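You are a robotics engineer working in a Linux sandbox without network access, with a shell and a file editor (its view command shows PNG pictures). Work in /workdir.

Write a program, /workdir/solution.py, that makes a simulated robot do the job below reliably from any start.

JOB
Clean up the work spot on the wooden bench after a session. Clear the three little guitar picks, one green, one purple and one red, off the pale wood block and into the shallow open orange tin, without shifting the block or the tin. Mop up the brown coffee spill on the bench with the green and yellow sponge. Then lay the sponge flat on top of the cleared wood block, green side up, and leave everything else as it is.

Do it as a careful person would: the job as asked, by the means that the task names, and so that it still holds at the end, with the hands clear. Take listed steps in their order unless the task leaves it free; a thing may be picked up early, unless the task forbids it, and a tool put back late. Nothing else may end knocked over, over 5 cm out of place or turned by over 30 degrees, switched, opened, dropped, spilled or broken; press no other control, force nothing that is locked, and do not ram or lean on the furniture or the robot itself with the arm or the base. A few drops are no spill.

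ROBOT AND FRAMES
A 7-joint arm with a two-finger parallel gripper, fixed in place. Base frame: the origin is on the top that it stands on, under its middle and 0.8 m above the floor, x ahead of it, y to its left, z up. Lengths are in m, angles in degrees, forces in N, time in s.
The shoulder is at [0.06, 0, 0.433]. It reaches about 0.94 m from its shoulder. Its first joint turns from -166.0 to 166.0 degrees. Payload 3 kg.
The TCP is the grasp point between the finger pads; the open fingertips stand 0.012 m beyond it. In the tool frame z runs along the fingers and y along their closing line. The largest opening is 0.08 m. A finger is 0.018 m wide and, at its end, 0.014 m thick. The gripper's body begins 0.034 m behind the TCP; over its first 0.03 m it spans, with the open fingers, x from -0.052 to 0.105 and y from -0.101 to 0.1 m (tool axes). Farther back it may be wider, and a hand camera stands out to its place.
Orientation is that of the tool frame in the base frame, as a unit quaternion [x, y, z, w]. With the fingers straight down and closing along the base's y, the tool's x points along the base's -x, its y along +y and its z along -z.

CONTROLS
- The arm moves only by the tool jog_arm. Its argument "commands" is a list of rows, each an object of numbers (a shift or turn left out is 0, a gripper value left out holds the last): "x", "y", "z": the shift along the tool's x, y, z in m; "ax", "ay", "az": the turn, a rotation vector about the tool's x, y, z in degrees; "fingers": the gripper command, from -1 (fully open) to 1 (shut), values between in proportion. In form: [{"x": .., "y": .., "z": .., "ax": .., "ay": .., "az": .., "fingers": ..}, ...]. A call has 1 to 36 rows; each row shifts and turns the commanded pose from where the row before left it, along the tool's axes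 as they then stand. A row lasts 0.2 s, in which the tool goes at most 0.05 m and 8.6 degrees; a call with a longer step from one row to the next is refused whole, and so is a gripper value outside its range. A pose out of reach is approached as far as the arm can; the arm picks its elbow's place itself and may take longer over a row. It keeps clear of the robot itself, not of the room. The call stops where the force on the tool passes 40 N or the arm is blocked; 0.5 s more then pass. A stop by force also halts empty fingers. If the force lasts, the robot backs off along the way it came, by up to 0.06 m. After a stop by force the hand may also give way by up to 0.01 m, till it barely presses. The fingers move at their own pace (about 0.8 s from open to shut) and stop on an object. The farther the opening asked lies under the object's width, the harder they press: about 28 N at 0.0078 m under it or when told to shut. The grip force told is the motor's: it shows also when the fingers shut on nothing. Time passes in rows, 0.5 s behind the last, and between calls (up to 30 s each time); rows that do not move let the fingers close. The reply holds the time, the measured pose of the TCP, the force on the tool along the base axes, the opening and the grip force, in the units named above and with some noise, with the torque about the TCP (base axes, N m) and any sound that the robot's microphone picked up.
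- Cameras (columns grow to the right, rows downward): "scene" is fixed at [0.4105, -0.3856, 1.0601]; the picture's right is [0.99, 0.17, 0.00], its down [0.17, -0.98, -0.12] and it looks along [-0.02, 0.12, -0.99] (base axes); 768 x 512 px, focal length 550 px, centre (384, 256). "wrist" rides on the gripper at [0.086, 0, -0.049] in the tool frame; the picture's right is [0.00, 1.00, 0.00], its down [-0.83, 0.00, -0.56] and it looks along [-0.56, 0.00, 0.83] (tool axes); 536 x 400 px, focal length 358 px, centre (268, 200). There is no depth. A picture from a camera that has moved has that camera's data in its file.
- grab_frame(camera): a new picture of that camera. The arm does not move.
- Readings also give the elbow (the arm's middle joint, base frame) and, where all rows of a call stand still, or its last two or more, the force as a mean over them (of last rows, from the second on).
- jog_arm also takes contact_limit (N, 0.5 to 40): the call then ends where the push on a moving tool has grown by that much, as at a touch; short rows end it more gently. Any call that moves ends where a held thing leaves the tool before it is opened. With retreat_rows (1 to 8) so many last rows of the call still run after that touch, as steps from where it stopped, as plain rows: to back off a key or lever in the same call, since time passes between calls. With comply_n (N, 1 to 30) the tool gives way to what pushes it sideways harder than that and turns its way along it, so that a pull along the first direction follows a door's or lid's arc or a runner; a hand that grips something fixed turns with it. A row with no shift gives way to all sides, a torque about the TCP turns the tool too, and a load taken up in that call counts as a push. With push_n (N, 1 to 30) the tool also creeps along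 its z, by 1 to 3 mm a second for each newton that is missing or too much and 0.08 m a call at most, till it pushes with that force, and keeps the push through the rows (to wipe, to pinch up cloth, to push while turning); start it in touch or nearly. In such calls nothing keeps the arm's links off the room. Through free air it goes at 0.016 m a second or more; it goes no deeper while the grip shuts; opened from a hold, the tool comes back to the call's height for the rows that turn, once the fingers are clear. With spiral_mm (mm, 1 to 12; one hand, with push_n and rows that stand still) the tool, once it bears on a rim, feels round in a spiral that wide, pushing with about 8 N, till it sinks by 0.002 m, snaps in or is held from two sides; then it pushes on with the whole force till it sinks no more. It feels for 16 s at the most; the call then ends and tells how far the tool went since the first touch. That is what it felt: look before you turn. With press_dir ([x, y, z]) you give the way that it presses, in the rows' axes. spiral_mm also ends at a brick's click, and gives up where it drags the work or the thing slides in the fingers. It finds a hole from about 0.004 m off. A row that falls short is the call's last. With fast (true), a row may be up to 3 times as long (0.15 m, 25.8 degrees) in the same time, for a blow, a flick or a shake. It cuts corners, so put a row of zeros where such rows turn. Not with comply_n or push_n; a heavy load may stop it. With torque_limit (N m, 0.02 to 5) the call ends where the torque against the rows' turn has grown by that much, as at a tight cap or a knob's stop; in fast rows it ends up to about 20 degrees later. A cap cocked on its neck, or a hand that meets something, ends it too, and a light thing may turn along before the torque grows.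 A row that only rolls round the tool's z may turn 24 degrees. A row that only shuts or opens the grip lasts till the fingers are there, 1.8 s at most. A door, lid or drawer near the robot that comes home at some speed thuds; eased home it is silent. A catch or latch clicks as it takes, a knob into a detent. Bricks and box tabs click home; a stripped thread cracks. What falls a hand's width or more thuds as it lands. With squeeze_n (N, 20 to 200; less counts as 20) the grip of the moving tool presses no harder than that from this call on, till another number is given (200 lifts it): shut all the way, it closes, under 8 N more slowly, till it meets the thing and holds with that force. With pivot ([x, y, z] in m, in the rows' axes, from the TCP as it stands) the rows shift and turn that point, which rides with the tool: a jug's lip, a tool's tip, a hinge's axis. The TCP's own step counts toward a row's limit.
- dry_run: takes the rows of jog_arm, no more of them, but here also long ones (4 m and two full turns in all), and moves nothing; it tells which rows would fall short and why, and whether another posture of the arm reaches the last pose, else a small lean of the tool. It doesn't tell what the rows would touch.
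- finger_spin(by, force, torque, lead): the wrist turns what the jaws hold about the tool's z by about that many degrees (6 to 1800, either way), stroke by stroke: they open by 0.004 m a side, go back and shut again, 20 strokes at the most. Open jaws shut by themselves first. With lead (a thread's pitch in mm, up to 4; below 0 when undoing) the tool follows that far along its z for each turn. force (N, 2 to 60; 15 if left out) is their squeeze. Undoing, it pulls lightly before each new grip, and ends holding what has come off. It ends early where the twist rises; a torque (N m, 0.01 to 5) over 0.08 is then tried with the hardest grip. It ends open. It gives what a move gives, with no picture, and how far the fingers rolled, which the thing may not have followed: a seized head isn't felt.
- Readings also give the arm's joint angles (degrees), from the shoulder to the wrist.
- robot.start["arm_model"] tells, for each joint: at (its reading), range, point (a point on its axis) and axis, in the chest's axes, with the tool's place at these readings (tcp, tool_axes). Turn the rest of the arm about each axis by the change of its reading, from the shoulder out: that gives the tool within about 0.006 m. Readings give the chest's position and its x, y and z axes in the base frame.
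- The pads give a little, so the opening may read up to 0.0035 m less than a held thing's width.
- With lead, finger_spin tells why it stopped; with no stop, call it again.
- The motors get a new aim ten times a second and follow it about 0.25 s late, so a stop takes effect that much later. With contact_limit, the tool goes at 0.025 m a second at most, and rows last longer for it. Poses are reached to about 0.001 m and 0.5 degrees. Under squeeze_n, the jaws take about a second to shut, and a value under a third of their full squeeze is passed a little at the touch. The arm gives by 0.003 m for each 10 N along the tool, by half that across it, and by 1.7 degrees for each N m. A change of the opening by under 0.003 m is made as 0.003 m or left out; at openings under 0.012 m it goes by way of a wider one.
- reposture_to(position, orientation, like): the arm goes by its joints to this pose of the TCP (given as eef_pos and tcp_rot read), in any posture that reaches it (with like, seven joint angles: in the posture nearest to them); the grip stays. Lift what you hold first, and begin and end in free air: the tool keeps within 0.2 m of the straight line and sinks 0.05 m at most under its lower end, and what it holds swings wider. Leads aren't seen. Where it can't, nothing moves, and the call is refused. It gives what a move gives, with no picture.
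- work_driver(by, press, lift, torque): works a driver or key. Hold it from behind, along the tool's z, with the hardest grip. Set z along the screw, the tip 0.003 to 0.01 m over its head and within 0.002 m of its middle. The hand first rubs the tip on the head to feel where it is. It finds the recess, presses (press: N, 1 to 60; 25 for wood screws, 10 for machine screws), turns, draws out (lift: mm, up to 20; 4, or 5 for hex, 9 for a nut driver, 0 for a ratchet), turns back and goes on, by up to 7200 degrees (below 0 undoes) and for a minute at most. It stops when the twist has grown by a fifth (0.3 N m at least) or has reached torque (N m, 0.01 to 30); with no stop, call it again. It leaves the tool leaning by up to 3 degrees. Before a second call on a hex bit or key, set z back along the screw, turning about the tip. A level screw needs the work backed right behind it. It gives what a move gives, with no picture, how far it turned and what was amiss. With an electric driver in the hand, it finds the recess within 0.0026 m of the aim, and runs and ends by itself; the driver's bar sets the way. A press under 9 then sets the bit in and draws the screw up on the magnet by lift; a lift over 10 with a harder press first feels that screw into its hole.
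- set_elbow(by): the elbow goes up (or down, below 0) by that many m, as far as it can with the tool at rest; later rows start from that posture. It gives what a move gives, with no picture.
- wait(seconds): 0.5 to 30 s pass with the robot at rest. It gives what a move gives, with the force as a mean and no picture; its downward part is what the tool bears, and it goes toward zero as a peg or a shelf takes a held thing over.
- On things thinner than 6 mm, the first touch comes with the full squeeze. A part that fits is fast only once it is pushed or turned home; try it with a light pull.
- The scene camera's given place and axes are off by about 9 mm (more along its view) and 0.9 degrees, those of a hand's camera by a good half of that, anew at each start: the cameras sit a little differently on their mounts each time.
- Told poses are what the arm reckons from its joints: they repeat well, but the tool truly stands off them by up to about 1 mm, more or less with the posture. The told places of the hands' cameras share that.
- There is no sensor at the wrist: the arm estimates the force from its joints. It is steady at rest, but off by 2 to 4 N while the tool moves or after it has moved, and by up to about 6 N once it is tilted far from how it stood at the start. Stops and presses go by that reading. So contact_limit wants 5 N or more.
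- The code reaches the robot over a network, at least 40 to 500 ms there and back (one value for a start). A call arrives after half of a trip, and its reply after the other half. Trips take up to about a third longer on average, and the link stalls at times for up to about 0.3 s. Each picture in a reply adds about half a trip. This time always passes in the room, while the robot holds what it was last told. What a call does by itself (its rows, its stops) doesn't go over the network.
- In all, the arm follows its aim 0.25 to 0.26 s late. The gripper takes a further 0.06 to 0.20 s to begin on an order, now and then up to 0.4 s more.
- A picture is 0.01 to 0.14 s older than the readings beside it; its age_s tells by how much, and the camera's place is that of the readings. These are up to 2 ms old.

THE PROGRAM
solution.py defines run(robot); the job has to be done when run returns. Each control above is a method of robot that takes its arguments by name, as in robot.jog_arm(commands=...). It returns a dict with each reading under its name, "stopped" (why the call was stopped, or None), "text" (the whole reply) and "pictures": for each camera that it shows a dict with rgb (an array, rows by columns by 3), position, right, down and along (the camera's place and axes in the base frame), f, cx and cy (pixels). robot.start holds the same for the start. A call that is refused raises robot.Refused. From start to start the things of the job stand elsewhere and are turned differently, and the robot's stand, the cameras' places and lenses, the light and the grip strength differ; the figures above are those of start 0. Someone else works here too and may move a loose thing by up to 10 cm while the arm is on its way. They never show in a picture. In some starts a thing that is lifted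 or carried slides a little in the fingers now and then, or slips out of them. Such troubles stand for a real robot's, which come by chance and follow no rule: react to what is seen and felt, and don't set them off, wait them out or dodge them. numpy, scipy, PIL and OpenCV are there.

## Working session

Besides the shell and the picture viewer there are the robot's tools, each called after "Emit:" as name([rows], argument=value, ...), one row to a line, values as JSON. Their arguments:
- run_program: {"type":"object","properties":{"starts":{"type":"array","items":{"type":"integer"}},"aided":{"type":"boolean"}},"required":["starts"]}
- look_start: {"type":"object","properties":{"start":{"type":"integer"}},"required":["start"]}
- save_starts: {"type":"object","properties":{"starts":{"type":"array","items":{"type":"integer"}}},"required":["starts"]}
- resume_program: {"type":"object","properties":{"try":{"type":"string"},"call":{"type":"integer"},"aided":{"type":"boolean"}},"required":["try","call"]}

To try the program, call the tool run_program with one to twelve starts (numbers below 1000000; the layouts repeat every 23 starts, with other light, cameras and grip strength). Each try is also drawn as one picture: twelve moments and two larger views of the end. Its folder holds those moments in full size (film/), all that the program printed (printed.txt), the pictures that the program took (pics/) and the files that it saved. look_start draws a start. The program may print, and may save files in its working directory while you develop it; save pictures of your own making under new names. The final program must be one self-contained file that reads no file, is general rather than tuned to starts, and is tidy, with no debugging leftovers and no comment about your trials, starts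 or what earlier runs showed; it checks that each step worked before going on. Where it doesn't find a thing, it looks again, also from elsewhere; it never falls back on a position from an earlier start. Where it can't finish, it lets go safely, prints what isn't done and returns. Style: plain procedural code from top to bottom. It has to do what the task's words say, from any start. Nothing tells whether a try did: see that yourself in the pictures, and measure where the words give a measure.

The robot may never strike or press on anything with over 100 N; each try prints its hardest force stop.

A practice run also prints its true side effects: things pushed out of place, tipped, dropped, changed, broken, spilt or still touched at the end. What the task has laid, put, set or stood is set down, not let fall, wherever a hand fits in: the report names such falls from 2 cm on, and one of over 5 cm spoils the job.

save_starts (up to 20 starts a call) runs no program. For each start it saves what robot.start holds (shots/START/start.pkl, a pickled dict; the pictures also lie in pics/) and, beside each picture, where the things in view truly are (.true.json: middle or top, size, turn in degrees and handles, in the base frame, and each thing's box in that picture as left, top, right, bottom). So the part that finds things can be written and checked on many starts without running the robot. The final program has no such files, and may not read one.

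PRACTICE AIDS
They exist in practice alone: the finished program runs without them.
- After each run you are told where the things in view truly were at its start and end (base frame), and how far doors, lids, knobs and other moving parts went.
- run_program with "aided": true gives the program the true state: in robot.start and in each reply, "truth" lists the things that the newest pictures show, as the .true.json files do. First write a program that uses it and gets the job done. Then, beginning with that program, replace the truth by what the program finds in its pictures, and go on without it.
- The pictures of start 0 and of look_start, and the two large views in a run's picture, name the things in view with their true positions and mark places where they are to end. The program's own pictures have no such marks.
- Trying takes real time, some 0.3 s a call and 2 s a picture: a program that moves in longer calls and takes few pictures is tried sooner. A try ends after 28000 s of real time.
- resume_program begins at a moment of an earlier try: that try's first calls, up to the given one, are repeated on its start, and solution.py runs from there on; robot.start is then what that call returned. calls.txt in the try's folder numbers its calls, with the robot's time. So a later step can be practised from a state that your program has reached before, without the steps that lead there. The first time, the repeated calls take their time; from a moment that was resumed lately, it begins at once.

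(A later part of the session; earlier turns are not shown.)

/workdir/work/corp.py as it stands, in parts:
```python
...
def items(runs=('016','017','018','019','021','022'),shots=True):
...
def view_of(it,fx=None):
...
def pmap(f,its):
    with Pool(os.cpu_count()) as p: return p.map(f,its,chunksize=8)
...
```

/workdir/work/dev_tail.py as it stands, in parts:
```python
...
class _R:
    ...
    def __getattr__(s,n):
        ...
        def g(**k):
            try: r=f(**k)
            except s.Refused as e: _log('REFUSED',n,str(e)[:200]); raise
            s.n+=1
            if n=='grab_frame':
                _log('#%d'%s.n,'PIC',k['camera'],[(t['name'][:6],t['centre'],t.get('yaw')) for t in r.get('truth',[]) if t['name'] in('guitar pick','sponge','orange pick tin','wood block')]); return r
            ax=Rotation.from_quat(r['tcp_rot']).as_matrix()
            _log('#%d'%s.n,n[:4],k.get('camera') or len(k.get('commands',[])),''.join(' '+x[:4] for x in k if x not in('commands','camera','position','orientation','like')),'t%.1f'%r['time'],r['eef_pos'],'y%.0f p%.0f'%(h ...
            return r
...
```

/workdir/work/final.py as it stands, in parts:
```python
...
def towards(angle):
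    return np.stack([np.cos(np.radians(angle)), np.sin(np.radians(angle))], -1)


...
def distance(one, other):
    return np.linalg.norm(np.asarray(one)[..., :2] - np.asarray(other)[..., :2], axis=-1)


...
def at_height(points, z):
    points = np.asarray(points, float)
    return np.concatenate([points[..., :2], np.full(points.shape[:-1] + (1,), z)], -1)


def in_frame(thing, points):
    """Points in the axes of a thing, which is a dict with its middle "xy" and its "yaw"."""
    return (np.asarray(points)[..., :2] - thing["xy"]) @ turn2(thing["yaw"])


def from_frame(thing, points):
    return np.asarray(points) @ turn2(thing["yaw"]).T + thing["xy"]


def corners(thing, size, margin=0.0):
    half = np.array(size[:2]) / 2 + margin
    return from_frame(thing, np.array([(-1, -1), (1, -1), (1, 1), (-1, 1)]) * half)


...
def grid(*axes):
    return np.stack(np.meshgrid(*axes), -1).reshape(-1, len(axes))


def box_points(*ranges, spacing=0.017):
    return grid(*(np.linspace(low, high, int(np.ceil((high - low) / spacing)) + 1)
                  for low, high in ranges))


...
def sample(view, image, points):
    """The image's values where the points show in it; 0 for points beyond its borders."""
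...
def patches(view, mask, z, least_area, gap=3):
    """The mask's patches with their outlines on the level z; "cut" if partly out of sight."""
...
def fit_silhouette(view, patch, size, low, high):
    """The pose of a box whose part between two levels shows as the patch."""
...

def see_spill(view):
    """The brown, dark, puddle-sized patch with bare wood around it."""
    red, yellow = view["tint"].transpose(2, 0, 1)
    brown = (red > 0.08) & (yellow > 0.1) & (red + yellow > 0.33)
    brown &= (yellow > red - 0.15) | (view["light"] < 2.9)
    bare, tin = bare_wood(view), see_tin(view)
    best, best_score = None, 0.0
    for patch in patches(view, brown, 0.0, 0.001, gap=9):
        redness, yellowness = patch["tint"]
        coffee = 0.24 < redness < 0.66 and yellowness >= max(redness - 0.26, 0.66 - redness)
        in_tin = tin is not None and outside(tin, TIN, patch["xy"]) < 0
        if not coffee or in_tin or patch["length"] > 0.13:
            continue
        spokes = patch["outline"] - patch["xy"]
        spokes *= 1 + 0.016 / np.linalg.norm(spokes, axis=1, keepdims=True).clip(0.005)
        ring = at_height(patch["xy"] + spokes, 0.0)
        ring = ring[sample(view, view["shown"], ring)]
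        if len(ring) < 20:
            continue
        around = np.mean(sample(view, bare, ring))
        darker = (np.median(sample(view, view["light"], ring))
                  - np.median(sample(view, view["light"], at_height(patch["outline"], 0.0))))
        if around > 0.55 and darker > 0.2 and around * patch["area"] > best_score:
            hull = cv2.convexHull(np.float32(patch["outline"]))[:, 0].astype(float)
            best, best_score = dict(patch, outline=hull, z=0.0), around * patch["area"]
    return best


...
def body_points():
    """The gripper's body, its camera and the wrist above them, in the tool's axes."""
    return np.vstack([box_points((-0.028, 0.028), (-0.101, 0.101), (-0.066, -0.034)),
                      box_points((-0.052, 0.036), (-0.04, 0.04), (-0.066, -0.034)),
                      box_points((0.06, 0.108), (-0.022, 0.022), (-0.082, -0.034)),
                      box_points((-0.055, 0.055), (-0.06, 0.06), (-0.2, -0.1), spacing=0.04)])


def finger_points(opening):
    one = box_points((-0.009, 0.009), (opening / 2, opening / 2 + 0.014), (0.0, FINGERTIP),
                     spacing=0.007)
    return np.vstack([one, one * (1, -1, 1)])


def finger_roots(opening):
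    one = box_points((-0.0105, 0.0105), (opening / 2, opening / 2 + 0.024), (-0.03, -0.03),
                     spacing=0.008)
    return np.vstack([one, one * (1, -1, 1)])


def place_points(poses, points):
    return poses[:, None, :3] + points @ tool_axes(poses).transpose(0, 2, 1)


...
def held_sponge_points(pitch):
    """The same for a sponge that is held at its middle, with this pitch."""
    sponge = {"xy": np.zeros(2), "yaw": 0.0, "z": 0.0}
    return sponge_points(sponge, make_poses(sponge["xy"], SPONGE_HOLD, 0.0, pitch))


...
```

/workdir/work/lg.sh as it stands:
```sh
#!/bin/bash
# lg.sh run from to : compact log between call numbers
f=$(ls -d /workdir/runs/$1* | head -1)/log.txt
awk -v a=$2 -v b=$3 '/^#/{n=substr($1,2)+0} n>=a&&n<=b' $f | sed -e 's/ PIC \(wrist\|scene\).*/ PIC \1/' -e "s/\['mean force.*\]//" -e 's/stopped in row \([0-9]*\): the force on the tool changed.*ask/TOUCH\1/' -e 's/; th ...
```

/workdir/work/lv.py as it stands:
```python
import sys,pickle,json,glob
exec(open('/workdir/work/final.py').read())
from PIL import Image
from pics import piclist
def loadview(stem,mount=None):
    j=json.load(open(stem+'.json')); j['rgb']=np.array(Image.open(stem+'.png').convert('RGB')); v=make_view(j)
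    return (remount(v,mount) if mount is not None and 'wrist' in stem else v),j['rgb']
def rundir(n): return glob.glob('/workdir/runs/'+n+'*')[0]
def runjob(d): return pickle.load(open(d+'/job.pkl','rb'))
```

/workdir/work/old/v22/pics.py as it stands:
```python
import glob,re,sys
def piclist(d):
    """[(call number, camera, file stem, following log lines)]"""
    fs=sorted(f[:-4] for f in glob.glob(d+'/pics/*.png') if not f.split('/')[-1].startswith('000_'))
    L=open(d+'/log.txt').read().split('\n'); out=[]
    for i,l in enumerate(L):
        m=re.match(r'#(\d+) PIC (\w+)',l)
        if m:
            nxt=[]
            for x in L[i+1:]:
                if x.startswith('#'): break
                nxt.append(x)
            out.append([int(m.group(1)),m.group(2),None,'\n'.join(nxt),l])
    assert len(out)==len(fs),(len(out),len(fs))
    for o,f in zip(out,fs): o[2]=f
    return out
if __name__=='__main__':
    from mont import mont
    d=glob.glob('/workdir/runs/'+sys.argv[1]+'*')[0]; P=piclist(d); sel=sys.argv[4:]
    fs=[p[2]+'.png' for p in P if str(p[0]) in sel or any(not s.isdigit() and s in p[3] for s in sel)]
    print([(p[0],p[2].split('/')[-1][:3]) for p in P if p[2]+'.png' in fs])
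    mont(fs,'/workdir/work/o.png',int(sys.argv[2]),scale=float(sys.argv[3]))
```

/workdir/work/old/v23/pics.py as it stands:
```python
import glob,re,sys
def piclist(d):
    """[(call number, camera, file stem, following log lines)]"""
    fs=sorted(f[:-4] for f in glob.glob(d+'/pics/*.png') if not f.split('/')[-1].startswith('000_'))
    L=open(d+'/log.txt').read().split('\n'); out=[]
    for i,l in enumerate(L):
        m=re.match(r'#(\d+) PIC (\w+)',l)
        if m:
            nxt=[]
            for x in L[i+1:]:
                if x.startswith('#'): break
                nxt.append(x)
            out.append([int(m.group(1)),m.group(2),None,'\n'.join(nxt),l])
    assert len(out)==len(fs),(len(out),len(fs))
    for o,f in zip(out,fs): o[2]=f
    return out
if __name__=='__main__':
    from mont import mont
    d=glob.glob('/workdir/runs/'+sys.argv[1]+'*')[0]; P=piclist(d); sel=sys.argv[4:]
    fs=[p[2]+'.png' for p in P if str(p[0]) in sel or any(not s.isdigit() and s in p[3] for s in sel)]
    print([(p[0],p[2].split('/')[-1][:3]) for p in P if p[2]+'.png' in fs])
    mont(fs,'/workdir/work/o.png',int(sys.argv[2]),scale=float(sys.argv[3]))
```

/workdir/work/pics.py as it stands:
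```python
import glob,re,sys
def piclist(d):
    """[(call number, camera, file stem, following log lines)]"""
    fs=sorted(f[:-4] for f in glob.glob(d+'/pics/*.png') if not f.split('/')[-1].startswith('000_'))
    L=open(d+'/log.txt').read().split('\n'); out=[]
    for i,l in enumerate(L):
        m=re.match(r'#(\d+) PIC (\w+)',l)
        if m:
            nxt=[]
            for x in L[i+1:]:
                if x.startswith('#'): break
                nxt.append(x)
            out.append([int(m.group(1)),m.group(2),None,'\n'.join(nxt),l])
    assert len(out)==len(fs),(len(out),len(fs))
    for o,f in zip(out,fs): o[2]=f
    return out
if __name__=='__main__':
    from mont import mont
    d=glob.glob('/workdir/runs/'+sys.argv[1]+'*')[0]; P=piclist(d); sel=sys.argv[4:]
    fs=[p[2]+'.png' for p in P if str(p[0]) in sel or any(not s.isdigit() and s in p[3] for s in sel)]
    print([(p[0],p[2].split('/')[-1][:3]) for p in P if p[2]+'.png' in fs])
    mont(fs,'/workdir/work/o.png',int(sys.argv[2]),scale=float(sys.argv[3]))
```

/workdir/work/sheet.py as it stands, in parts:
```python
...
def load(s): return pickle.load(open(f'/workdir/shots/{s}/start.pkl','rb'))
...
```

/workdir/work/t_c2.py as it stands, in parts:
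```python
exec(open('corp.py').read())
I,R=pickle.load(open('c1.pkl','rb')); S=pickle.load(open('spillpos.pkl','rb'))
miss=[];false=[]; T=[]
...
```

View /workdir/work/o.png

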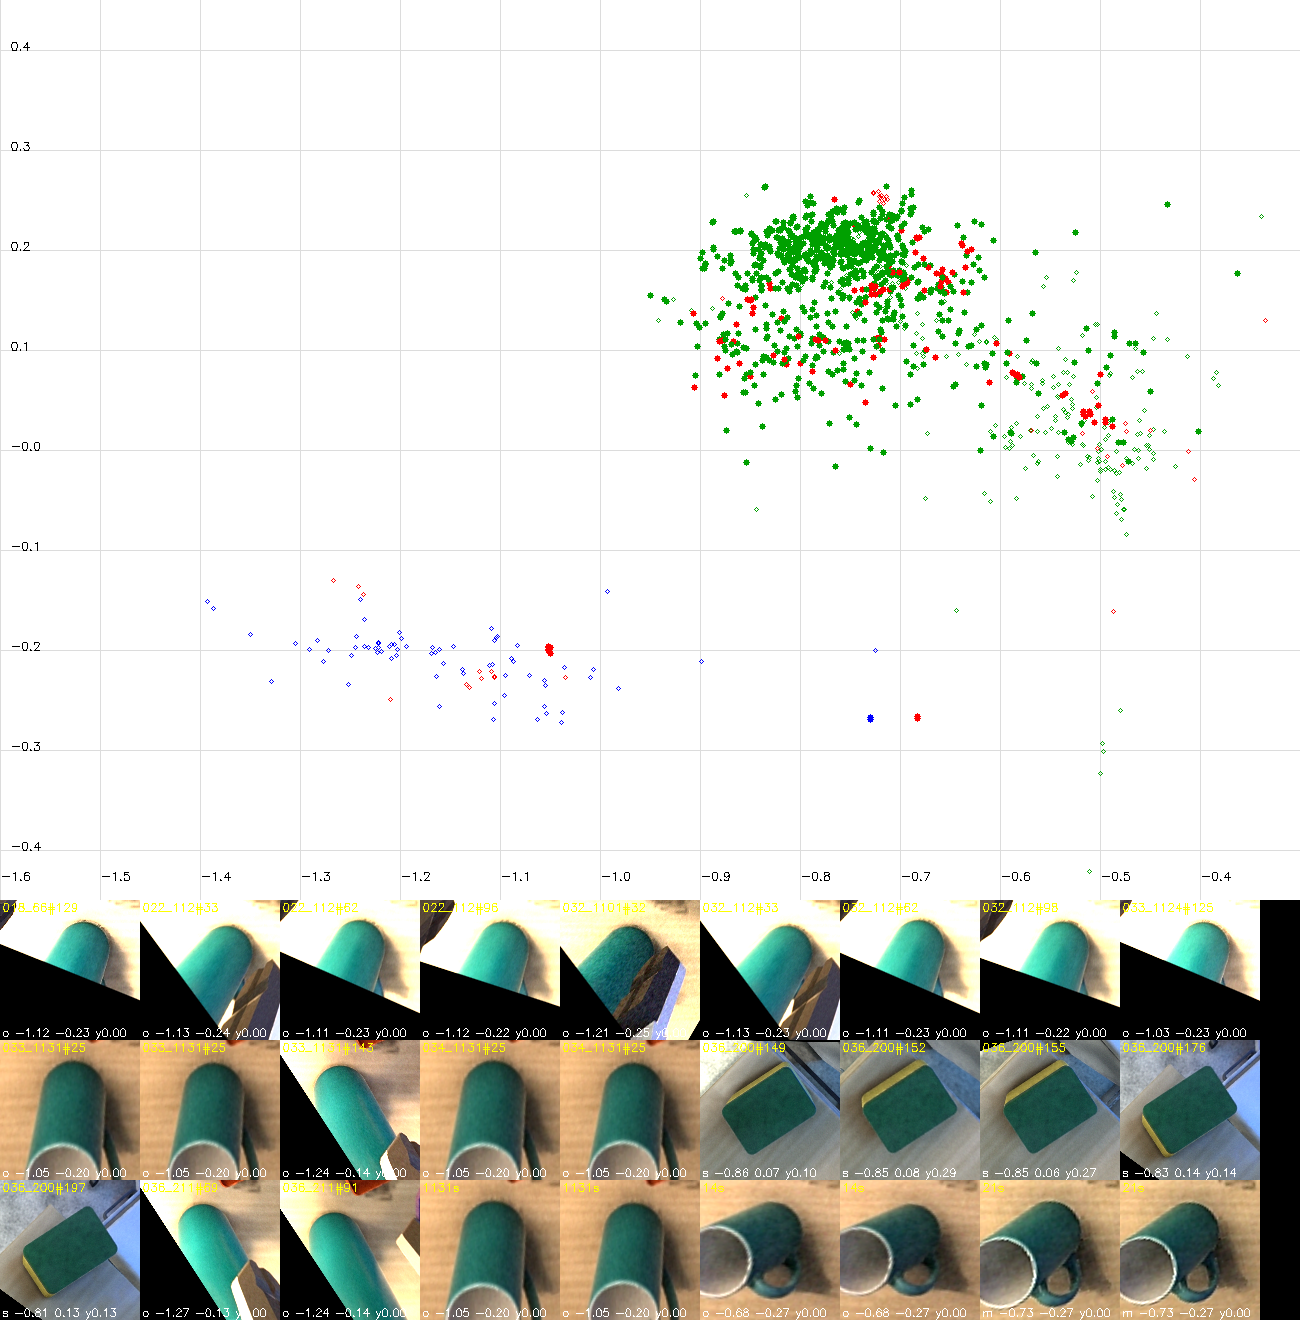

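```bash
cd /workdir/work; cat > t_g4.py <<'E'
exec(open('corp.py').read())
def around(v,p,z):
    sp=p['outline']-p['xy']; u=sp/np.linalg.norm(sp,axis=1,keepdims=True).clip(.005)
    ring=at_height(p['outline']+.025*u,z); t=sample(v,v['tint'],ring[sample(v,v['shown'],ring)]); t=t[np.linalg.norm(t,axis=1)<.6]
    return np.median(t,0) if len(t) else np.zeros(2)
def f(it):
    v=view_of(it); red,yellow=v['tint'].transpose(2,0,1); C=[];S=[]
    for k,orange in enumerate(((red > 0.2) & (yellow > -0.35), (red > 0.24) & (yellow < red - 0.08))):
        for p in patches(v,orange,TIN[2],.003):
            if p['length']<.15:
                fit=fit_silhouette(v,p,TIN,0,TIN[2])
                if fit['misfit']<3: C.append(dict(fit,tint=p['tint'],k=k,around=around(v,p,TIN[2])))
    brown = (red > 0.08) & (yellow > 0.1) & (red + yellow > 0.33)
    brown &= (yellow > red - 0.15) | (v["light"] < 2.9)
    if not it.get('wiped'):
        s=see_spill(v)
        for p in patches(v,brown,0.,.001,gap=9):
            if p['length']<.13: S.append(dict(xy=p['xy'],tint=p['tint'],cut=p['cut'],around=around(v,p,0.),chosen=s is not None and distance(s['xy'],p['xy'])<1e-6))
    return C,S
I,_=pickle.load(open('g1.pkl','rb'))
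I=[it for it in I if 'full' in it or 'see_tin' in it['log'] or 'see_spill' in it['log'] or it['cam']=='scene']
print(len(I)); R=pmap(f,I); pickle.dump((I,R),open('g4.pkl','wb'))
E
cat > t_g5.py <<'E'
exec(open('corp.py').read())
I,R=pickle.load(open('g4.pkl','rb')); LAY=pickle.load(open('lay.pkl','rb')); S=pickle.load(open('spillpos.pkl','rb'))
def pos(n,name): return [np.array(t['centre'][:2]) for t in LAY[n].values() if t['name']==name]
def canvas():
    W=np.full((650,750,3),255,'u1')
    for x in np.arange(0,1.5,.1): cv2.line(W,px((x,-.4)),px((x,.9)),(220,220,220)); cv2.putText(W,'%.1f'%x,px((x,-.38)),0,.35,(0,0,0))
    for y in np.arange(-.4,.9,.1): cv2.line(W,px((0,y)),px((1.5,y)),(220,220,220)); cv2.putText(W,'%.1f'%y,px((0,y)),0,.35,(0,0,0))
    return W
def px(t): return int(t[0]*500),int((0.9-t[1])*500)
A,B,C_,D=canvas(),canvas(),canvas(),canvas()
for it,(C,Sp) in zip(I,R):
    n=it['start']%23
    for c in C:
        d=min(distance(c['xy'],p) for p in pos(n,'orange pick tin'))
        col=(0,160,0) if d<.04 else (0,160,200) if d<.12 and 'see_tin' in it['log'] else (0,0,255)
        for W,t in((A,c['tint']),(B,c['tint']-c['around'])): cv2.circle(W,px(t),2,col,-1 if not c['cut'] else 1)
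    for c in Sp:
        d=distance(c['xy'],S[n]); col=((0,160,0) if c['chosen'] else (255,0,0)) if d<.035 else (0,0,255) if c['chosen'] else (190,190,255)
        for W,t in((C_,c['tint']),(D,c['tint']-c['around'])): cv2.circle(W,px(t),2,col,-1 if not c['cut'] else 1)
xs=np.arange(.13,1.5,.01)
for W in(A,B):
    cv2.polylines(W,[np.array([px((x,max(-.07,x-.73))) for x in xs]),np.array([px((x,x if x>.55 else x-.2)) for x in xs])],False,(0,0,0))
for W in(C_,D):
    cv2.polylines(W,[np.array([px((.24,.9))]+[px((x,max(x-.26,.66-x))) for x in np.arange(.24,.66,.01)]+[px((.66,.9))])],False,(0,0,0))
cv2.imwrite('o.png',np.vstack([np.hstack([A,B]),np.hstack([C_,D])]))
E
time python3 t_g4.py && python3 t_g5.py
```

```text
1601
real	2m3.435s
user	3m53.015s
sys	0m9.050s
```

View /workdir/work/o.png

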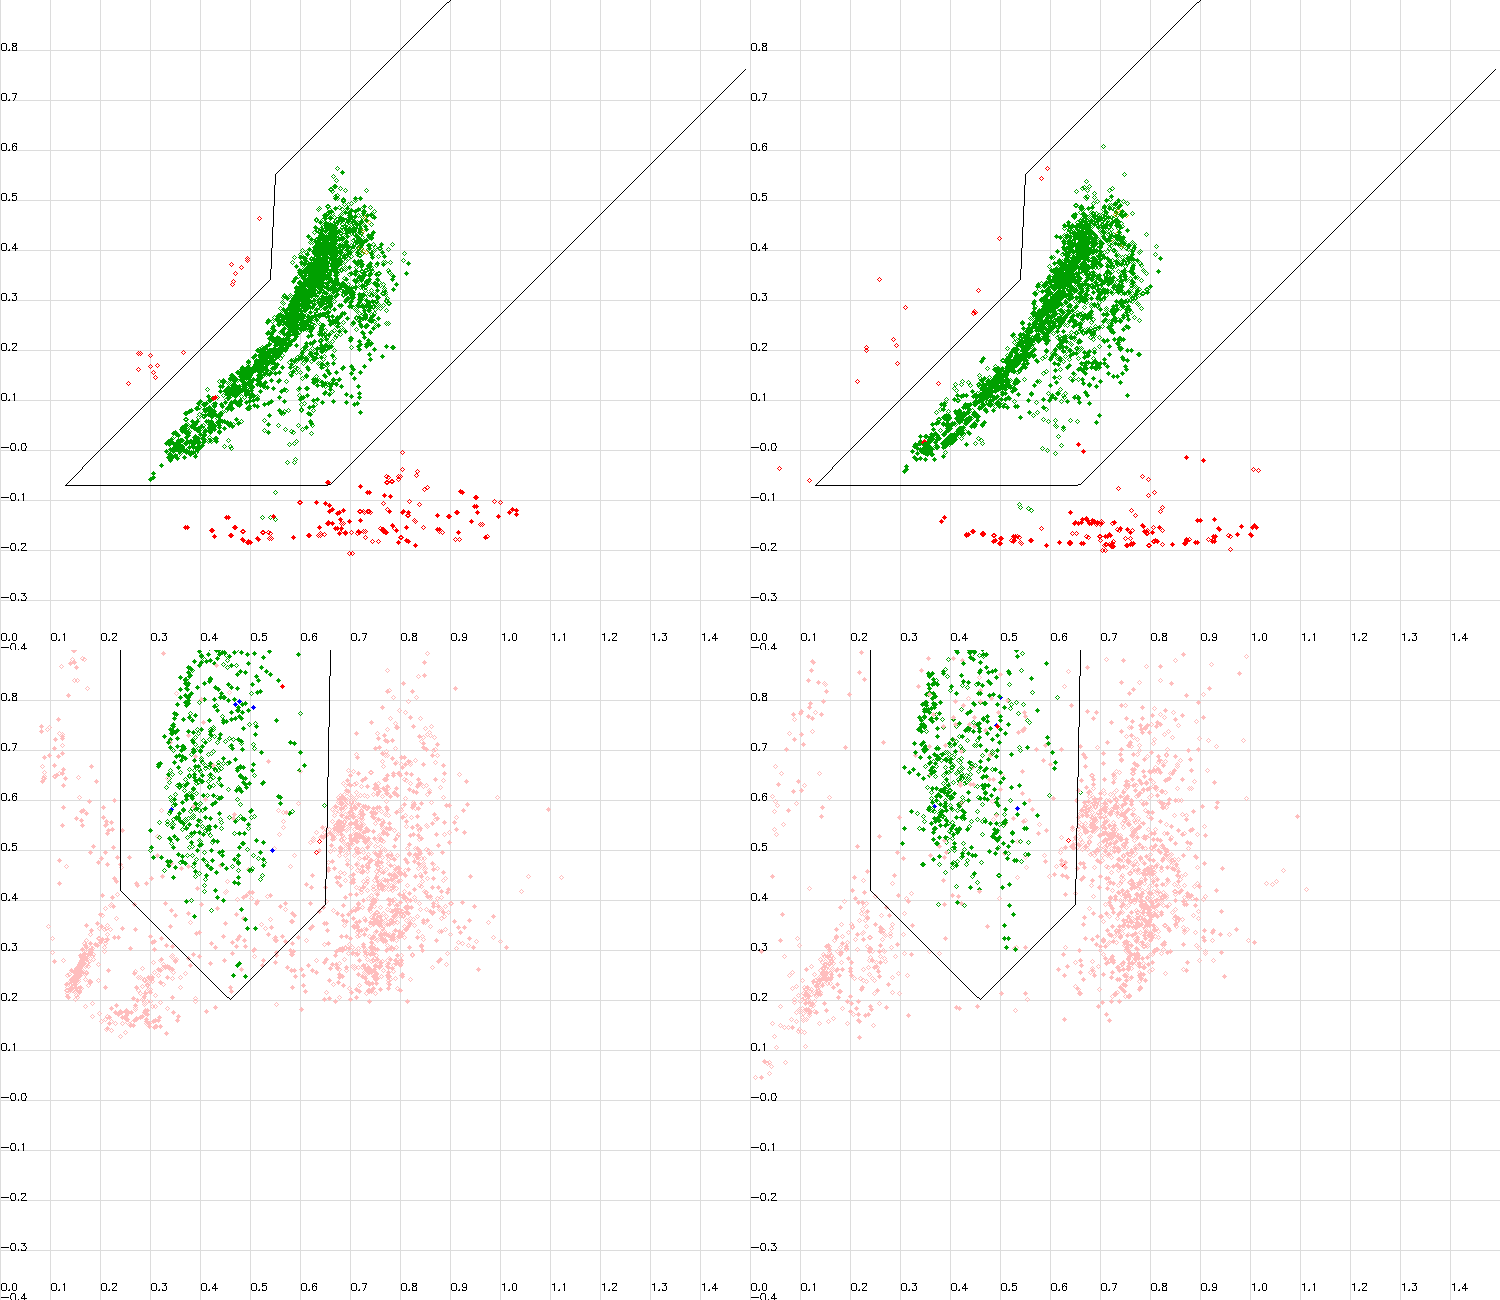

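```bash
cd /workdir/work; cat ed.py; python3 - <<'E'
import pickle,collections
L=pickle.load(open('lay.pkl','rb'))
D=collections.defaultdict(set);N=collections.Counter()
for n in L:
    for t in L[n].values(): D[t['name']].add(str(t.get('size')))
    for nm in set(t['name'] for t in L[n].values()): N[nm]+=1
for k in D: print(k,N[k],list(D[k])[:3])
for n in sorted(L):
    g=lambda nm:[(t['centre'][:2],t.get('yaw')) for t in L[n].values() if t['name']==nm][:1]
    print(n,'tin',g('orange pick tin'),'blk',g('wood block'),'mug',g('mug'),'egg',g('egg shaker'))
E
```

```text
def sub(fn,old,new,cnt=1):
    s=open(fn).read(); assert s.count(old)>=1,(fn,old)
    if cnt: assert s.count(old)==cnt,(old,s.count(old))
    open(fn,'w').write(s.replace(old,new))
def between(fn,a,b,new):
    s=open(fn).read(); i=s.index(a); j=s.index(b,i+1); open(fn,'w').write(s[:i]+new+s[j:])
guitar pick 23 ['[0.026, 0.03, 0.002]']
orange pick tin 23 ['[0.078, 0.095, 0.02]']
sponge 23 ['None']
wood block 23 ['[0.16, 0.06, 0.045]']
backup drive copy key 23 ['None']
mug 19 ['[0.116, 0.078, 0.095]']
backup drive erase key 22 ['None']
backup drive 22 ['[0.13, 0.17, 0.05]']
rechargeable cell 23 ['[0.013, 0.05, 0.013]']
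cell charger refresh key 10 ['None']
cell tester test key 11 ['None']
metronome tempo weight 18 ['None']
egg shaker 21 ['[0.042, 0.056, 0.039]']
cell charger 9 ['[0.135, 0.115, 0.03]']
cell tester 13 ['[0.1, 0.09, 0.028]']
cell charger cord 4 ['None']
CD case 5 ['[0.01, 0.142, 0.125]']
metronome 16 ['[0.116, 0.115, 0.22]']
metronome pendulum 16 ['None']
metronome release switch 16 ['None']
metronome winding key 7 ['None']
backup drive plug 8 ['[0.028, 0.032, 0.038]']
steel bookend 3 ['[0.05, 0.1, 0.122]']
backup drive cord 13 ['None']
notebook 1 ['[0.155, 0.21, 0.013]']
cell charger plug 5 ['[0.028, 0.032, 0.038]']
gold plug of the brown lead 2 ['[0.015, 0.015, 0.064]']
brown lead 1 ['None']
0 tin [([0.309, -0.17], 140.0)] blk [([0.465, -0.242], -45.0)] mug [([0.523, 0.113], -5.0)] egg [([0.613, -0.362], -15.0)]
1 tin [([0.3, 0.278], 113.0)] blk [([0.444, 0.13], 0.0)] mug [([0.19, 0.45], 40.0)] egg [([0.634, 0.15], 30.0)]
2 tin [([0.508, 0.278], -140.0)] blk [([0.7, 0.101], 0.0)] mug [([0.49, 0.45], 40.0)] egg []
3 tin [([0.18, 0.27], -123.0)] blk [([0.3, 0.484], 45.0)] mug [([-0.113, 0.523], 85.0)] egg [([0.42, 0.632], 75.0)]
4 tin [([0.21, 0.308], 153.0)] blk [([0.49, 0.13], 0.0)] mug [] egg [([0.68, 0.15], 30.0)]
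5 tin [([0.21, 0.18], -149.0)] blk [([0.325, 0.508], 45.0)] mug [] egg [([0.445, 0.657], 75.0)]
6 tin [([0.366, 0.17], 0.0)] blk [([0.526, 0.13], 0.0)] mug [([0.19, 0.45], 40.0)] egg [([0.716, 0.15], 30.0)]
7 tin [([0.66, 0.195], -56.0)] blk [([0.7, 0.081], 0.0)] mug [([0.49, 0.45], 40.0)] egg []
8 tin [([0.544, 0.181], 0.0)] blk [([0.576, 0.08], 0.0)] mug [([0.24, 0.4], 40.0)] egg [([0.766, 0.1], 30.0)]
9 tin [([0.346, 0.241], -50.0)] blk [([0.558, 0.08], 0.0)] mug [([0.24, 0.4], 40.0)] egg [([0.748, 0.1], 30.0)]
10 tin [([0.402, 0.304], -50.0)] blk [([0.341, 0.084], -135.0)] mug [([0.679, 0.042], -95.0)] egg [([0.221, -0.065], -105.0)]
11 tin [([0.245, 0.286], 175.0)] blk [([0.183, 0.383], 45.0)] mug [([-0.148, 0.417], 85.0)] egg [([0.303, 0.532], 75.0)]
12 tin [([0.399, -0.45], 128.0)] blk [([0.175, -0.359], 135.0)] mug [([0.042, -0.679], 175.0)] egg [([0.027, -0.239], 165.0)]
13 tin [([0.286, 0.252], -179.0)] blk [([0.44, 0.13], 0.0)] mug [([0.19, 0.45], 40.0)] egg [([0.63, 0.15], 30.0)]
14 tin [([0.433, -0.013], 35.0)] blk [([0.502, 0.13], 0.0)] mug [] egg [([0.692, 0.15], 30.0)]
15 tin [([0.433, 0.098], 153.0)] blk [([0.7, 0.193], 0.0)] mug [([0.49, 0.45], 40.0)] egg [([0.89, 0.213], 30.0)]
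16 tin [([0.366, -0.088], -36.0)] blk [([0.423, -0.239], -45.0)] mug [([0.452, 0.184], -5.0)] egg [([0.571, -0.359], -15.0)]
17 tin [([0.634, 0.005], -144.0)] blk [([0.343, -0.13], 180.0)] mug [([0.51, -0.45], -140.0)] egg [([0.153, -0.15], -150.0)]
18 tin [([0.108, 0.269], 39.0)] blk [([0.382, 0.13], 0.0)] mug [([0.14, 0.45], 40.0)] egg [([0.572, 0.15], 30.0)]
19 tin [([0.282, 0.124], 175.0)] blk [([0.43, 0.13], 0.0)] mug [([0.19, 0.45], 40.0)] egg [([0.62, 0.15], 30.0)]
20 tin [([0.262, 0.267], -159.0)] blk [([0.443, 0.13], 0.0)] mug [] egg [([0.633, 0.15], 30.0)]
21 tin [([0.415, 0.234], -59.0)] blk [([0.458, 0.13], 0.0)] mug [([0.19, 0.45], 40.0)] egg [([0.648, 0.15], 30.0)]
22 tin [([0.622, -0.031], 43.0)] blk [([0.6, 0.091], 0.0)] mug [([0.39, 0.45], 40.0)] egg [([0.79, 0.111], 30.0)]
```

```bash
cd /workdir/work; cat > clear.py <<'E'
"""clear.py RUNPREFIX...: least clearances between the hand (and held sponge) and bystanders at the logged poses"""
exec(open('/workdir/work/lv.py').read())
import os
LAY=pickle.load(open('/workdir/work/lay.pkl','rb'))
def things(n):
    T=list(LAY[n].values()); g=lambda nm:[t for t in T if t['name']==nm]
    b=g('wood block')[0]; B={'xy':np.array(b['centre'][:2]),'yaw':b['yaw']}
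    out=[]
    if g('backup drive'):
        d=g('backup drive')[0]; D={'xy':np.array(d['centre'][:2]),'yaw':d['yaw']}
        mug=from_frame(D,(-.26,.06))
        if g('mug'): assert distance(mug,g('mug')[0]['centre'])<.004,(n,mug)
    else: mug=np.array(g('mug')[0]['centre'][:2])
    out.append(('mug','cyl',mug,.040,.096)); out.append(('handle','box',{'xy':mug+.058*towards(B['yaw']+40),'yaw':B['yaw']+40},(.038,.012,.08)))
    out.append(('egg','ell',{'xy':from_frame(B,(.19,.02)),'yaw':B['yaw']+30},(.042,.056,.039)))
    seen=[]
    for t in T:
        if t['name'] in('backup drive','rechargeable cell','cell charger','cell tester','CD case','metronome','steel bookend') and t.get('size'):
            out.append((t['name'],'box',{'xy':np.array(t['centre'][:2]),'yaw':t['yaw'] or 0},t['size']))
    return out
def dist(o,P):
    if o[1]=='cyl': a=np.stack([distance(P,o[2])-o[3],P[:,2]-o[4]],1)
    elif o[1]=='box':
        s=np.array(o[3]); h=s[:2]/2*(np.interp(P[:,2],(0,.22),(1,.3))[:,None] if o[0]=='metronome' else 1)
        a=np.column_stack([np.abs(in_frame(o[2],P))-h,P[:,2]-s[2]])
    else:
        s=np.array(o[3])/2; q=np.column_stack([in_frame(o[2],P),P[:,2]-s[2]]); r=np.linalg.norm(q/s,axis=1); return (np.linalg.norm(q,axis=1)*(1-1/r)).min()
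    return (np.linalg.norm(a.clip(0),axis=1)+a.max(1).clip(None,0)).min()
BODY=np.vstack([box_points((-0.028,0.028),(-0.101,0.101),(-0.066,-0.034),spacing=.006),box_points((-0.052,0.036),(-0.04,0.04),(-0.066,-0.034),spacing=.008),box_points((0.06,0.108),(-0.022,0.022),(-0.082,-0.034),spacing=.008)])
def poses(d):
    out=[];step=''
    for l in open(d+'/log.txt'):
        if l.startswith('>>'): step=l[3:].strip()
        m=re.match(r'#(\d+) .*? t[\d.]+ \[(.*?)\] y(\S+) p(\S+) F .*? op (\S+) g (\S+)',l)
        if m: out.append((int(m[1]),np.array([*eval(m[2]),float(m[3]),float(m[4]),0.]),float(m[5]),float(m[6]),step))
    return out
def check(d,limit=.012):
    O=things(int(d.split('start')[1])%23); best={}
    for n,p,op,g,step in poses(d):
        parts={'body':BODY,'fing':np.vstack([finger_points(op),finger_roots(op)])}
        if g>2 and op>.033: parts['sponge']=held_sponge_points(p[4])
        for k,pts in parts.items():
            P=place_points(p[None],pts)[0]
            for o in O:
                if distance(p,o[2] if o[1]=='cyl' else o[2]['xy'])<.25:
                    c=dist(o,P)
                    if c<best.get(o[0],(limit,))[0]: best[o[0]]=(c,k,n,step)
    return best
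if __name__=='__main__':
    for r in sys.argv[1:]:
        for d in sorted(glob.glob('/workdir/runs/'+r+'*')):
            if os.path.exists(d+'/job.pkl'):
                b=check(d)
                if b: print(d.split('/')[-1],'L%d'%(int(d.split('start')[1])%23),'; '.join('%s %.0f %s #%d %s'%(k[:14],v[0]*1000,*v[1:]) for k,v in b.items()))
E
time python3 clear.py 02 03
```

```text
021_start100 L8 backup drive 2 body #56 put_pick
021_start101 L9 backup drive 7 body #54 put_pick
021_start36 L13 backup drive 3 body #128 put_pick
022_start113 L21 backup drive 2 body #81 put_pick
022_start116 L1 backup drive 3 body #96 put_pick
032_start1071 L13 backup drive 2 body #127 put_pick
032_start1101 L20 backup drive 9 body #54 put_pick
032_start114 L22 egg -8 fing #180 grasp_sponge
033_start1056 L21 backup drive 5 body #49 put_pick
033_start1103 L22 egg -2 fing #174 grasp_sponge
033_start1124 L20 backup drive 8 body #52 put_pick
033_start1131 L4 mug -2 body #97 put_pick
034_start1131 L4 mug -1 body #94 put_pick
036_start211 L4 mug 0 body #59 put_pick
real	0m14.018s
user	0m14.113s
sys	0m0.076s
```

```bash
cd /workdir/work; cat > showmap.py <<'E'
exec(open('clear.py').read().split("if __name__")[0])
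def tile(run,call,job=None,pose=None,half=.17,px=420):
    d=rundir(run); job=job or runjob(d); n=int(d.split('start')[1])%23
    p=pose if pose is not None else [q for q in poses(d) if q[0]==call][0][1]
    H=job['heights'].reshape(MAP_COUNT); s=np.linspace(-half,half,px); P=p[:2]+grid(s,-s)
    c=np.round((P-MAP_CORNER)/MAP_CELL).astype(int); h=H[c[:,1],c[:,0]].reshape(px,px)
    im=cv2.applyColorMap(np.uint8(np.searchsorted(MAP_LEVELS,h)*28),cv2.COLORMAP_JET); im[h==0]=255
    to=lambda Q:np.int32(np.round(((np.atleast_2d(Q)[:,:2]-p[:2])*(1,-1)+half)/2/half*px))
    for o in things(n):
        if o[1]=='cyl': cv2.polylines(im,[to(o[2]+o[3]*towards(np.arange(0,360,10)))],True,(0,0,0),2)
        elif o[1]=='ell': cv2.polylines(im,[to(from_frame(o[2],towards(np.arange(0,360,10))*np.array(o[3][:2])/2))],True,(0,0,0),2)
        else: cv2.polylines(im,[to(corners(o[2],o[3]))],True,(0,0,0),2)
    for k,sz in(('tin',TIN),('block',BLOCK)): cv2.polylines(im,[to(corners(job[k],sz))],True,(0,120,255),1)
    for q in to(place_points(p[None],np.vstack([body_points()[body_points()[:,2]>-.035],finger_points(.08)]))[0]): cv2.circle(im,tuple(map(int,q)),2,(255,0,255),-1)
    cv2.putText(im,'%s z%.3f p%.0f'%(run,p[2],p[4]),(4,14),0,.5,(0,0,0),2); cv2.putText(im,'%s z%.3f p%.0f'%(run,p[2],p[4]),(4,14),0,.5,(255,255,255),1)
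    return im
if __name__=='__main__':
    T=[tile(a.split('#')[0],int(a.split('#')[1])) for a in sys.argv[1:]]
    while len(T)%3: T.append(T[0]*0)
    cv2.imwrite('o.png',np.vstack([np.hstack(T[i:i+3]) for i in range(0,len(T),3)]))
E
python3 showmap.py 036_start211#60 033_start1131#98 032_start1071#127 021_start100#56 022_start116#96 032_start114#180; ./lg.sh 032_start114 168 184
```

```text
#168 repo 0  t206.0 [0.7435,-0.0093,0.1303] y-70 p0 F [-0.6,-2.8,1.1] op 0.0799 g 0.1 q [-2,48,1,93,-2,39,-110]   
#169 repo 0  t208.1 [0.8514,0.0277,0.1305] y259 p0 F [0.1,-1.7,0.9] op 0.0799 g 0.1 q [3,73,-2,45,2,62,-77]   
#170 PIC wrist
  = see_sponge  -> {xy:[0.9196,0.0533],yaw:147.5,z:0,mf:0.9662}
  = grasp {0:0.01565,15:1.266,25:2.218,-12:1.097} [[0.9196,0.0533,0.024,147.4733,0.0,0.0],inf]
>> shift_sponge
  = plan_shift  -> [[0.8943,0.0694,0.0264,327.4733,35.0,-8.0],[0.7775,0.0419,0.0264,327.4733,35.0,-8.0]]
>> grasp_sponge
#171 repo 0  t211.0 [0.8515,0.0325,0.1306] y267 p-0 F [0.5,-0.9,0.8] op 0.0799 g 0.0 q [2,73,0,45,0,62,-84]   
#172 repo 0  t212.4 [0.8505,0.0489,0.131] y-63 p0 F [0.6,-2.5,2.1] op 0.0799 g 0.0 q [3,73,1,45,-1,62,-113]   
#173 repo 0  t213.9 [0.849,0.0653,0.1308] y-32 p0 F [-0.9,-1.2,0.3] op 0.0799 g 0.0 q [4,73,1,45,-1,62,-142]   
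#174 5  t215.5 [0.8953,0.0696,0.0974] y-28 p35 F [1.4,-0.4,3.0] op 0.0799 g 0.0 q [15,75,-17,61,-12,14,-124]   
#175 PIC wrist
  = see_sponge  -> {xy:[0.9199,0.0535],yaw:147.5,z:0,mf:1.425}
#176 2  t216.8 [0.8935,0.0693,0.0607] y-28 p35 F [0.8,-1.1,3.7] op 0.0799 g 0.0 q [15,81,-17,55,-12,14,-122]   
#177 8  cont t219.1 [0.8941,0.0692,0.0261] y-28 p35 F [1.2,-0.8,3.7] op 0.0799 g 0.1 q [13,89,-17,45,-12,16,-122]   
#178 1  t221.3 [0.8943,0.0697,0.0283] y-28 p35 F [-0.5,-0.2,3.4] op 0.0365 g 6.4 q [13,89,-16,45,-12,17,-122] stopped in row 1: the held thing left the tool
  = grasp_sponge  -> None
#179 18  t225.5 [0.7781,0.042,0.0272] y-28 p35 F [0.3,0.2,6.6] op 0.0355 g 7.3 q [26,70,-27,93,-15,-10,-112]   
#180 1  t226.7 [0.7775,0.0411,0.0246] y-28 p35 F [0.9,0.4,3.0] op 0.0797 g 0.0 q [26,71,-27,92,-15,-11,-112]   
#181 2  t227.7 [0.7774,0.041,0.074] y-28 p35 F [-0.1,-1.6,1.8] op 0.0797 g 0.2 q [26,63,-27,98,-18,-9,-113]   
  = shift_sponge  -> None
#182 2  t229.0 [0.7777,0.0411,0.1313] y-28 p35 F [1.7,0.3,1.9] op 0.0797 g 0.1 q [26,54,-27,104,-20,-6,-114]   
#183 repo 0  t230.1 [0.7868,0.0353,0.1303] y-30 p28 F [-0.3,-1.0,1.9] op 0.0797 g 0.0 q [19,52,-18,100,-5,3,-132]   
#184 repo 0  t232.1 [0.8238,0.0111,0.1302] y-34 p-0 F [-0.5,-1.5,0.9] op 0.0797 g 0.0 q [0,63,1,63,-1,54,-144]   
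```

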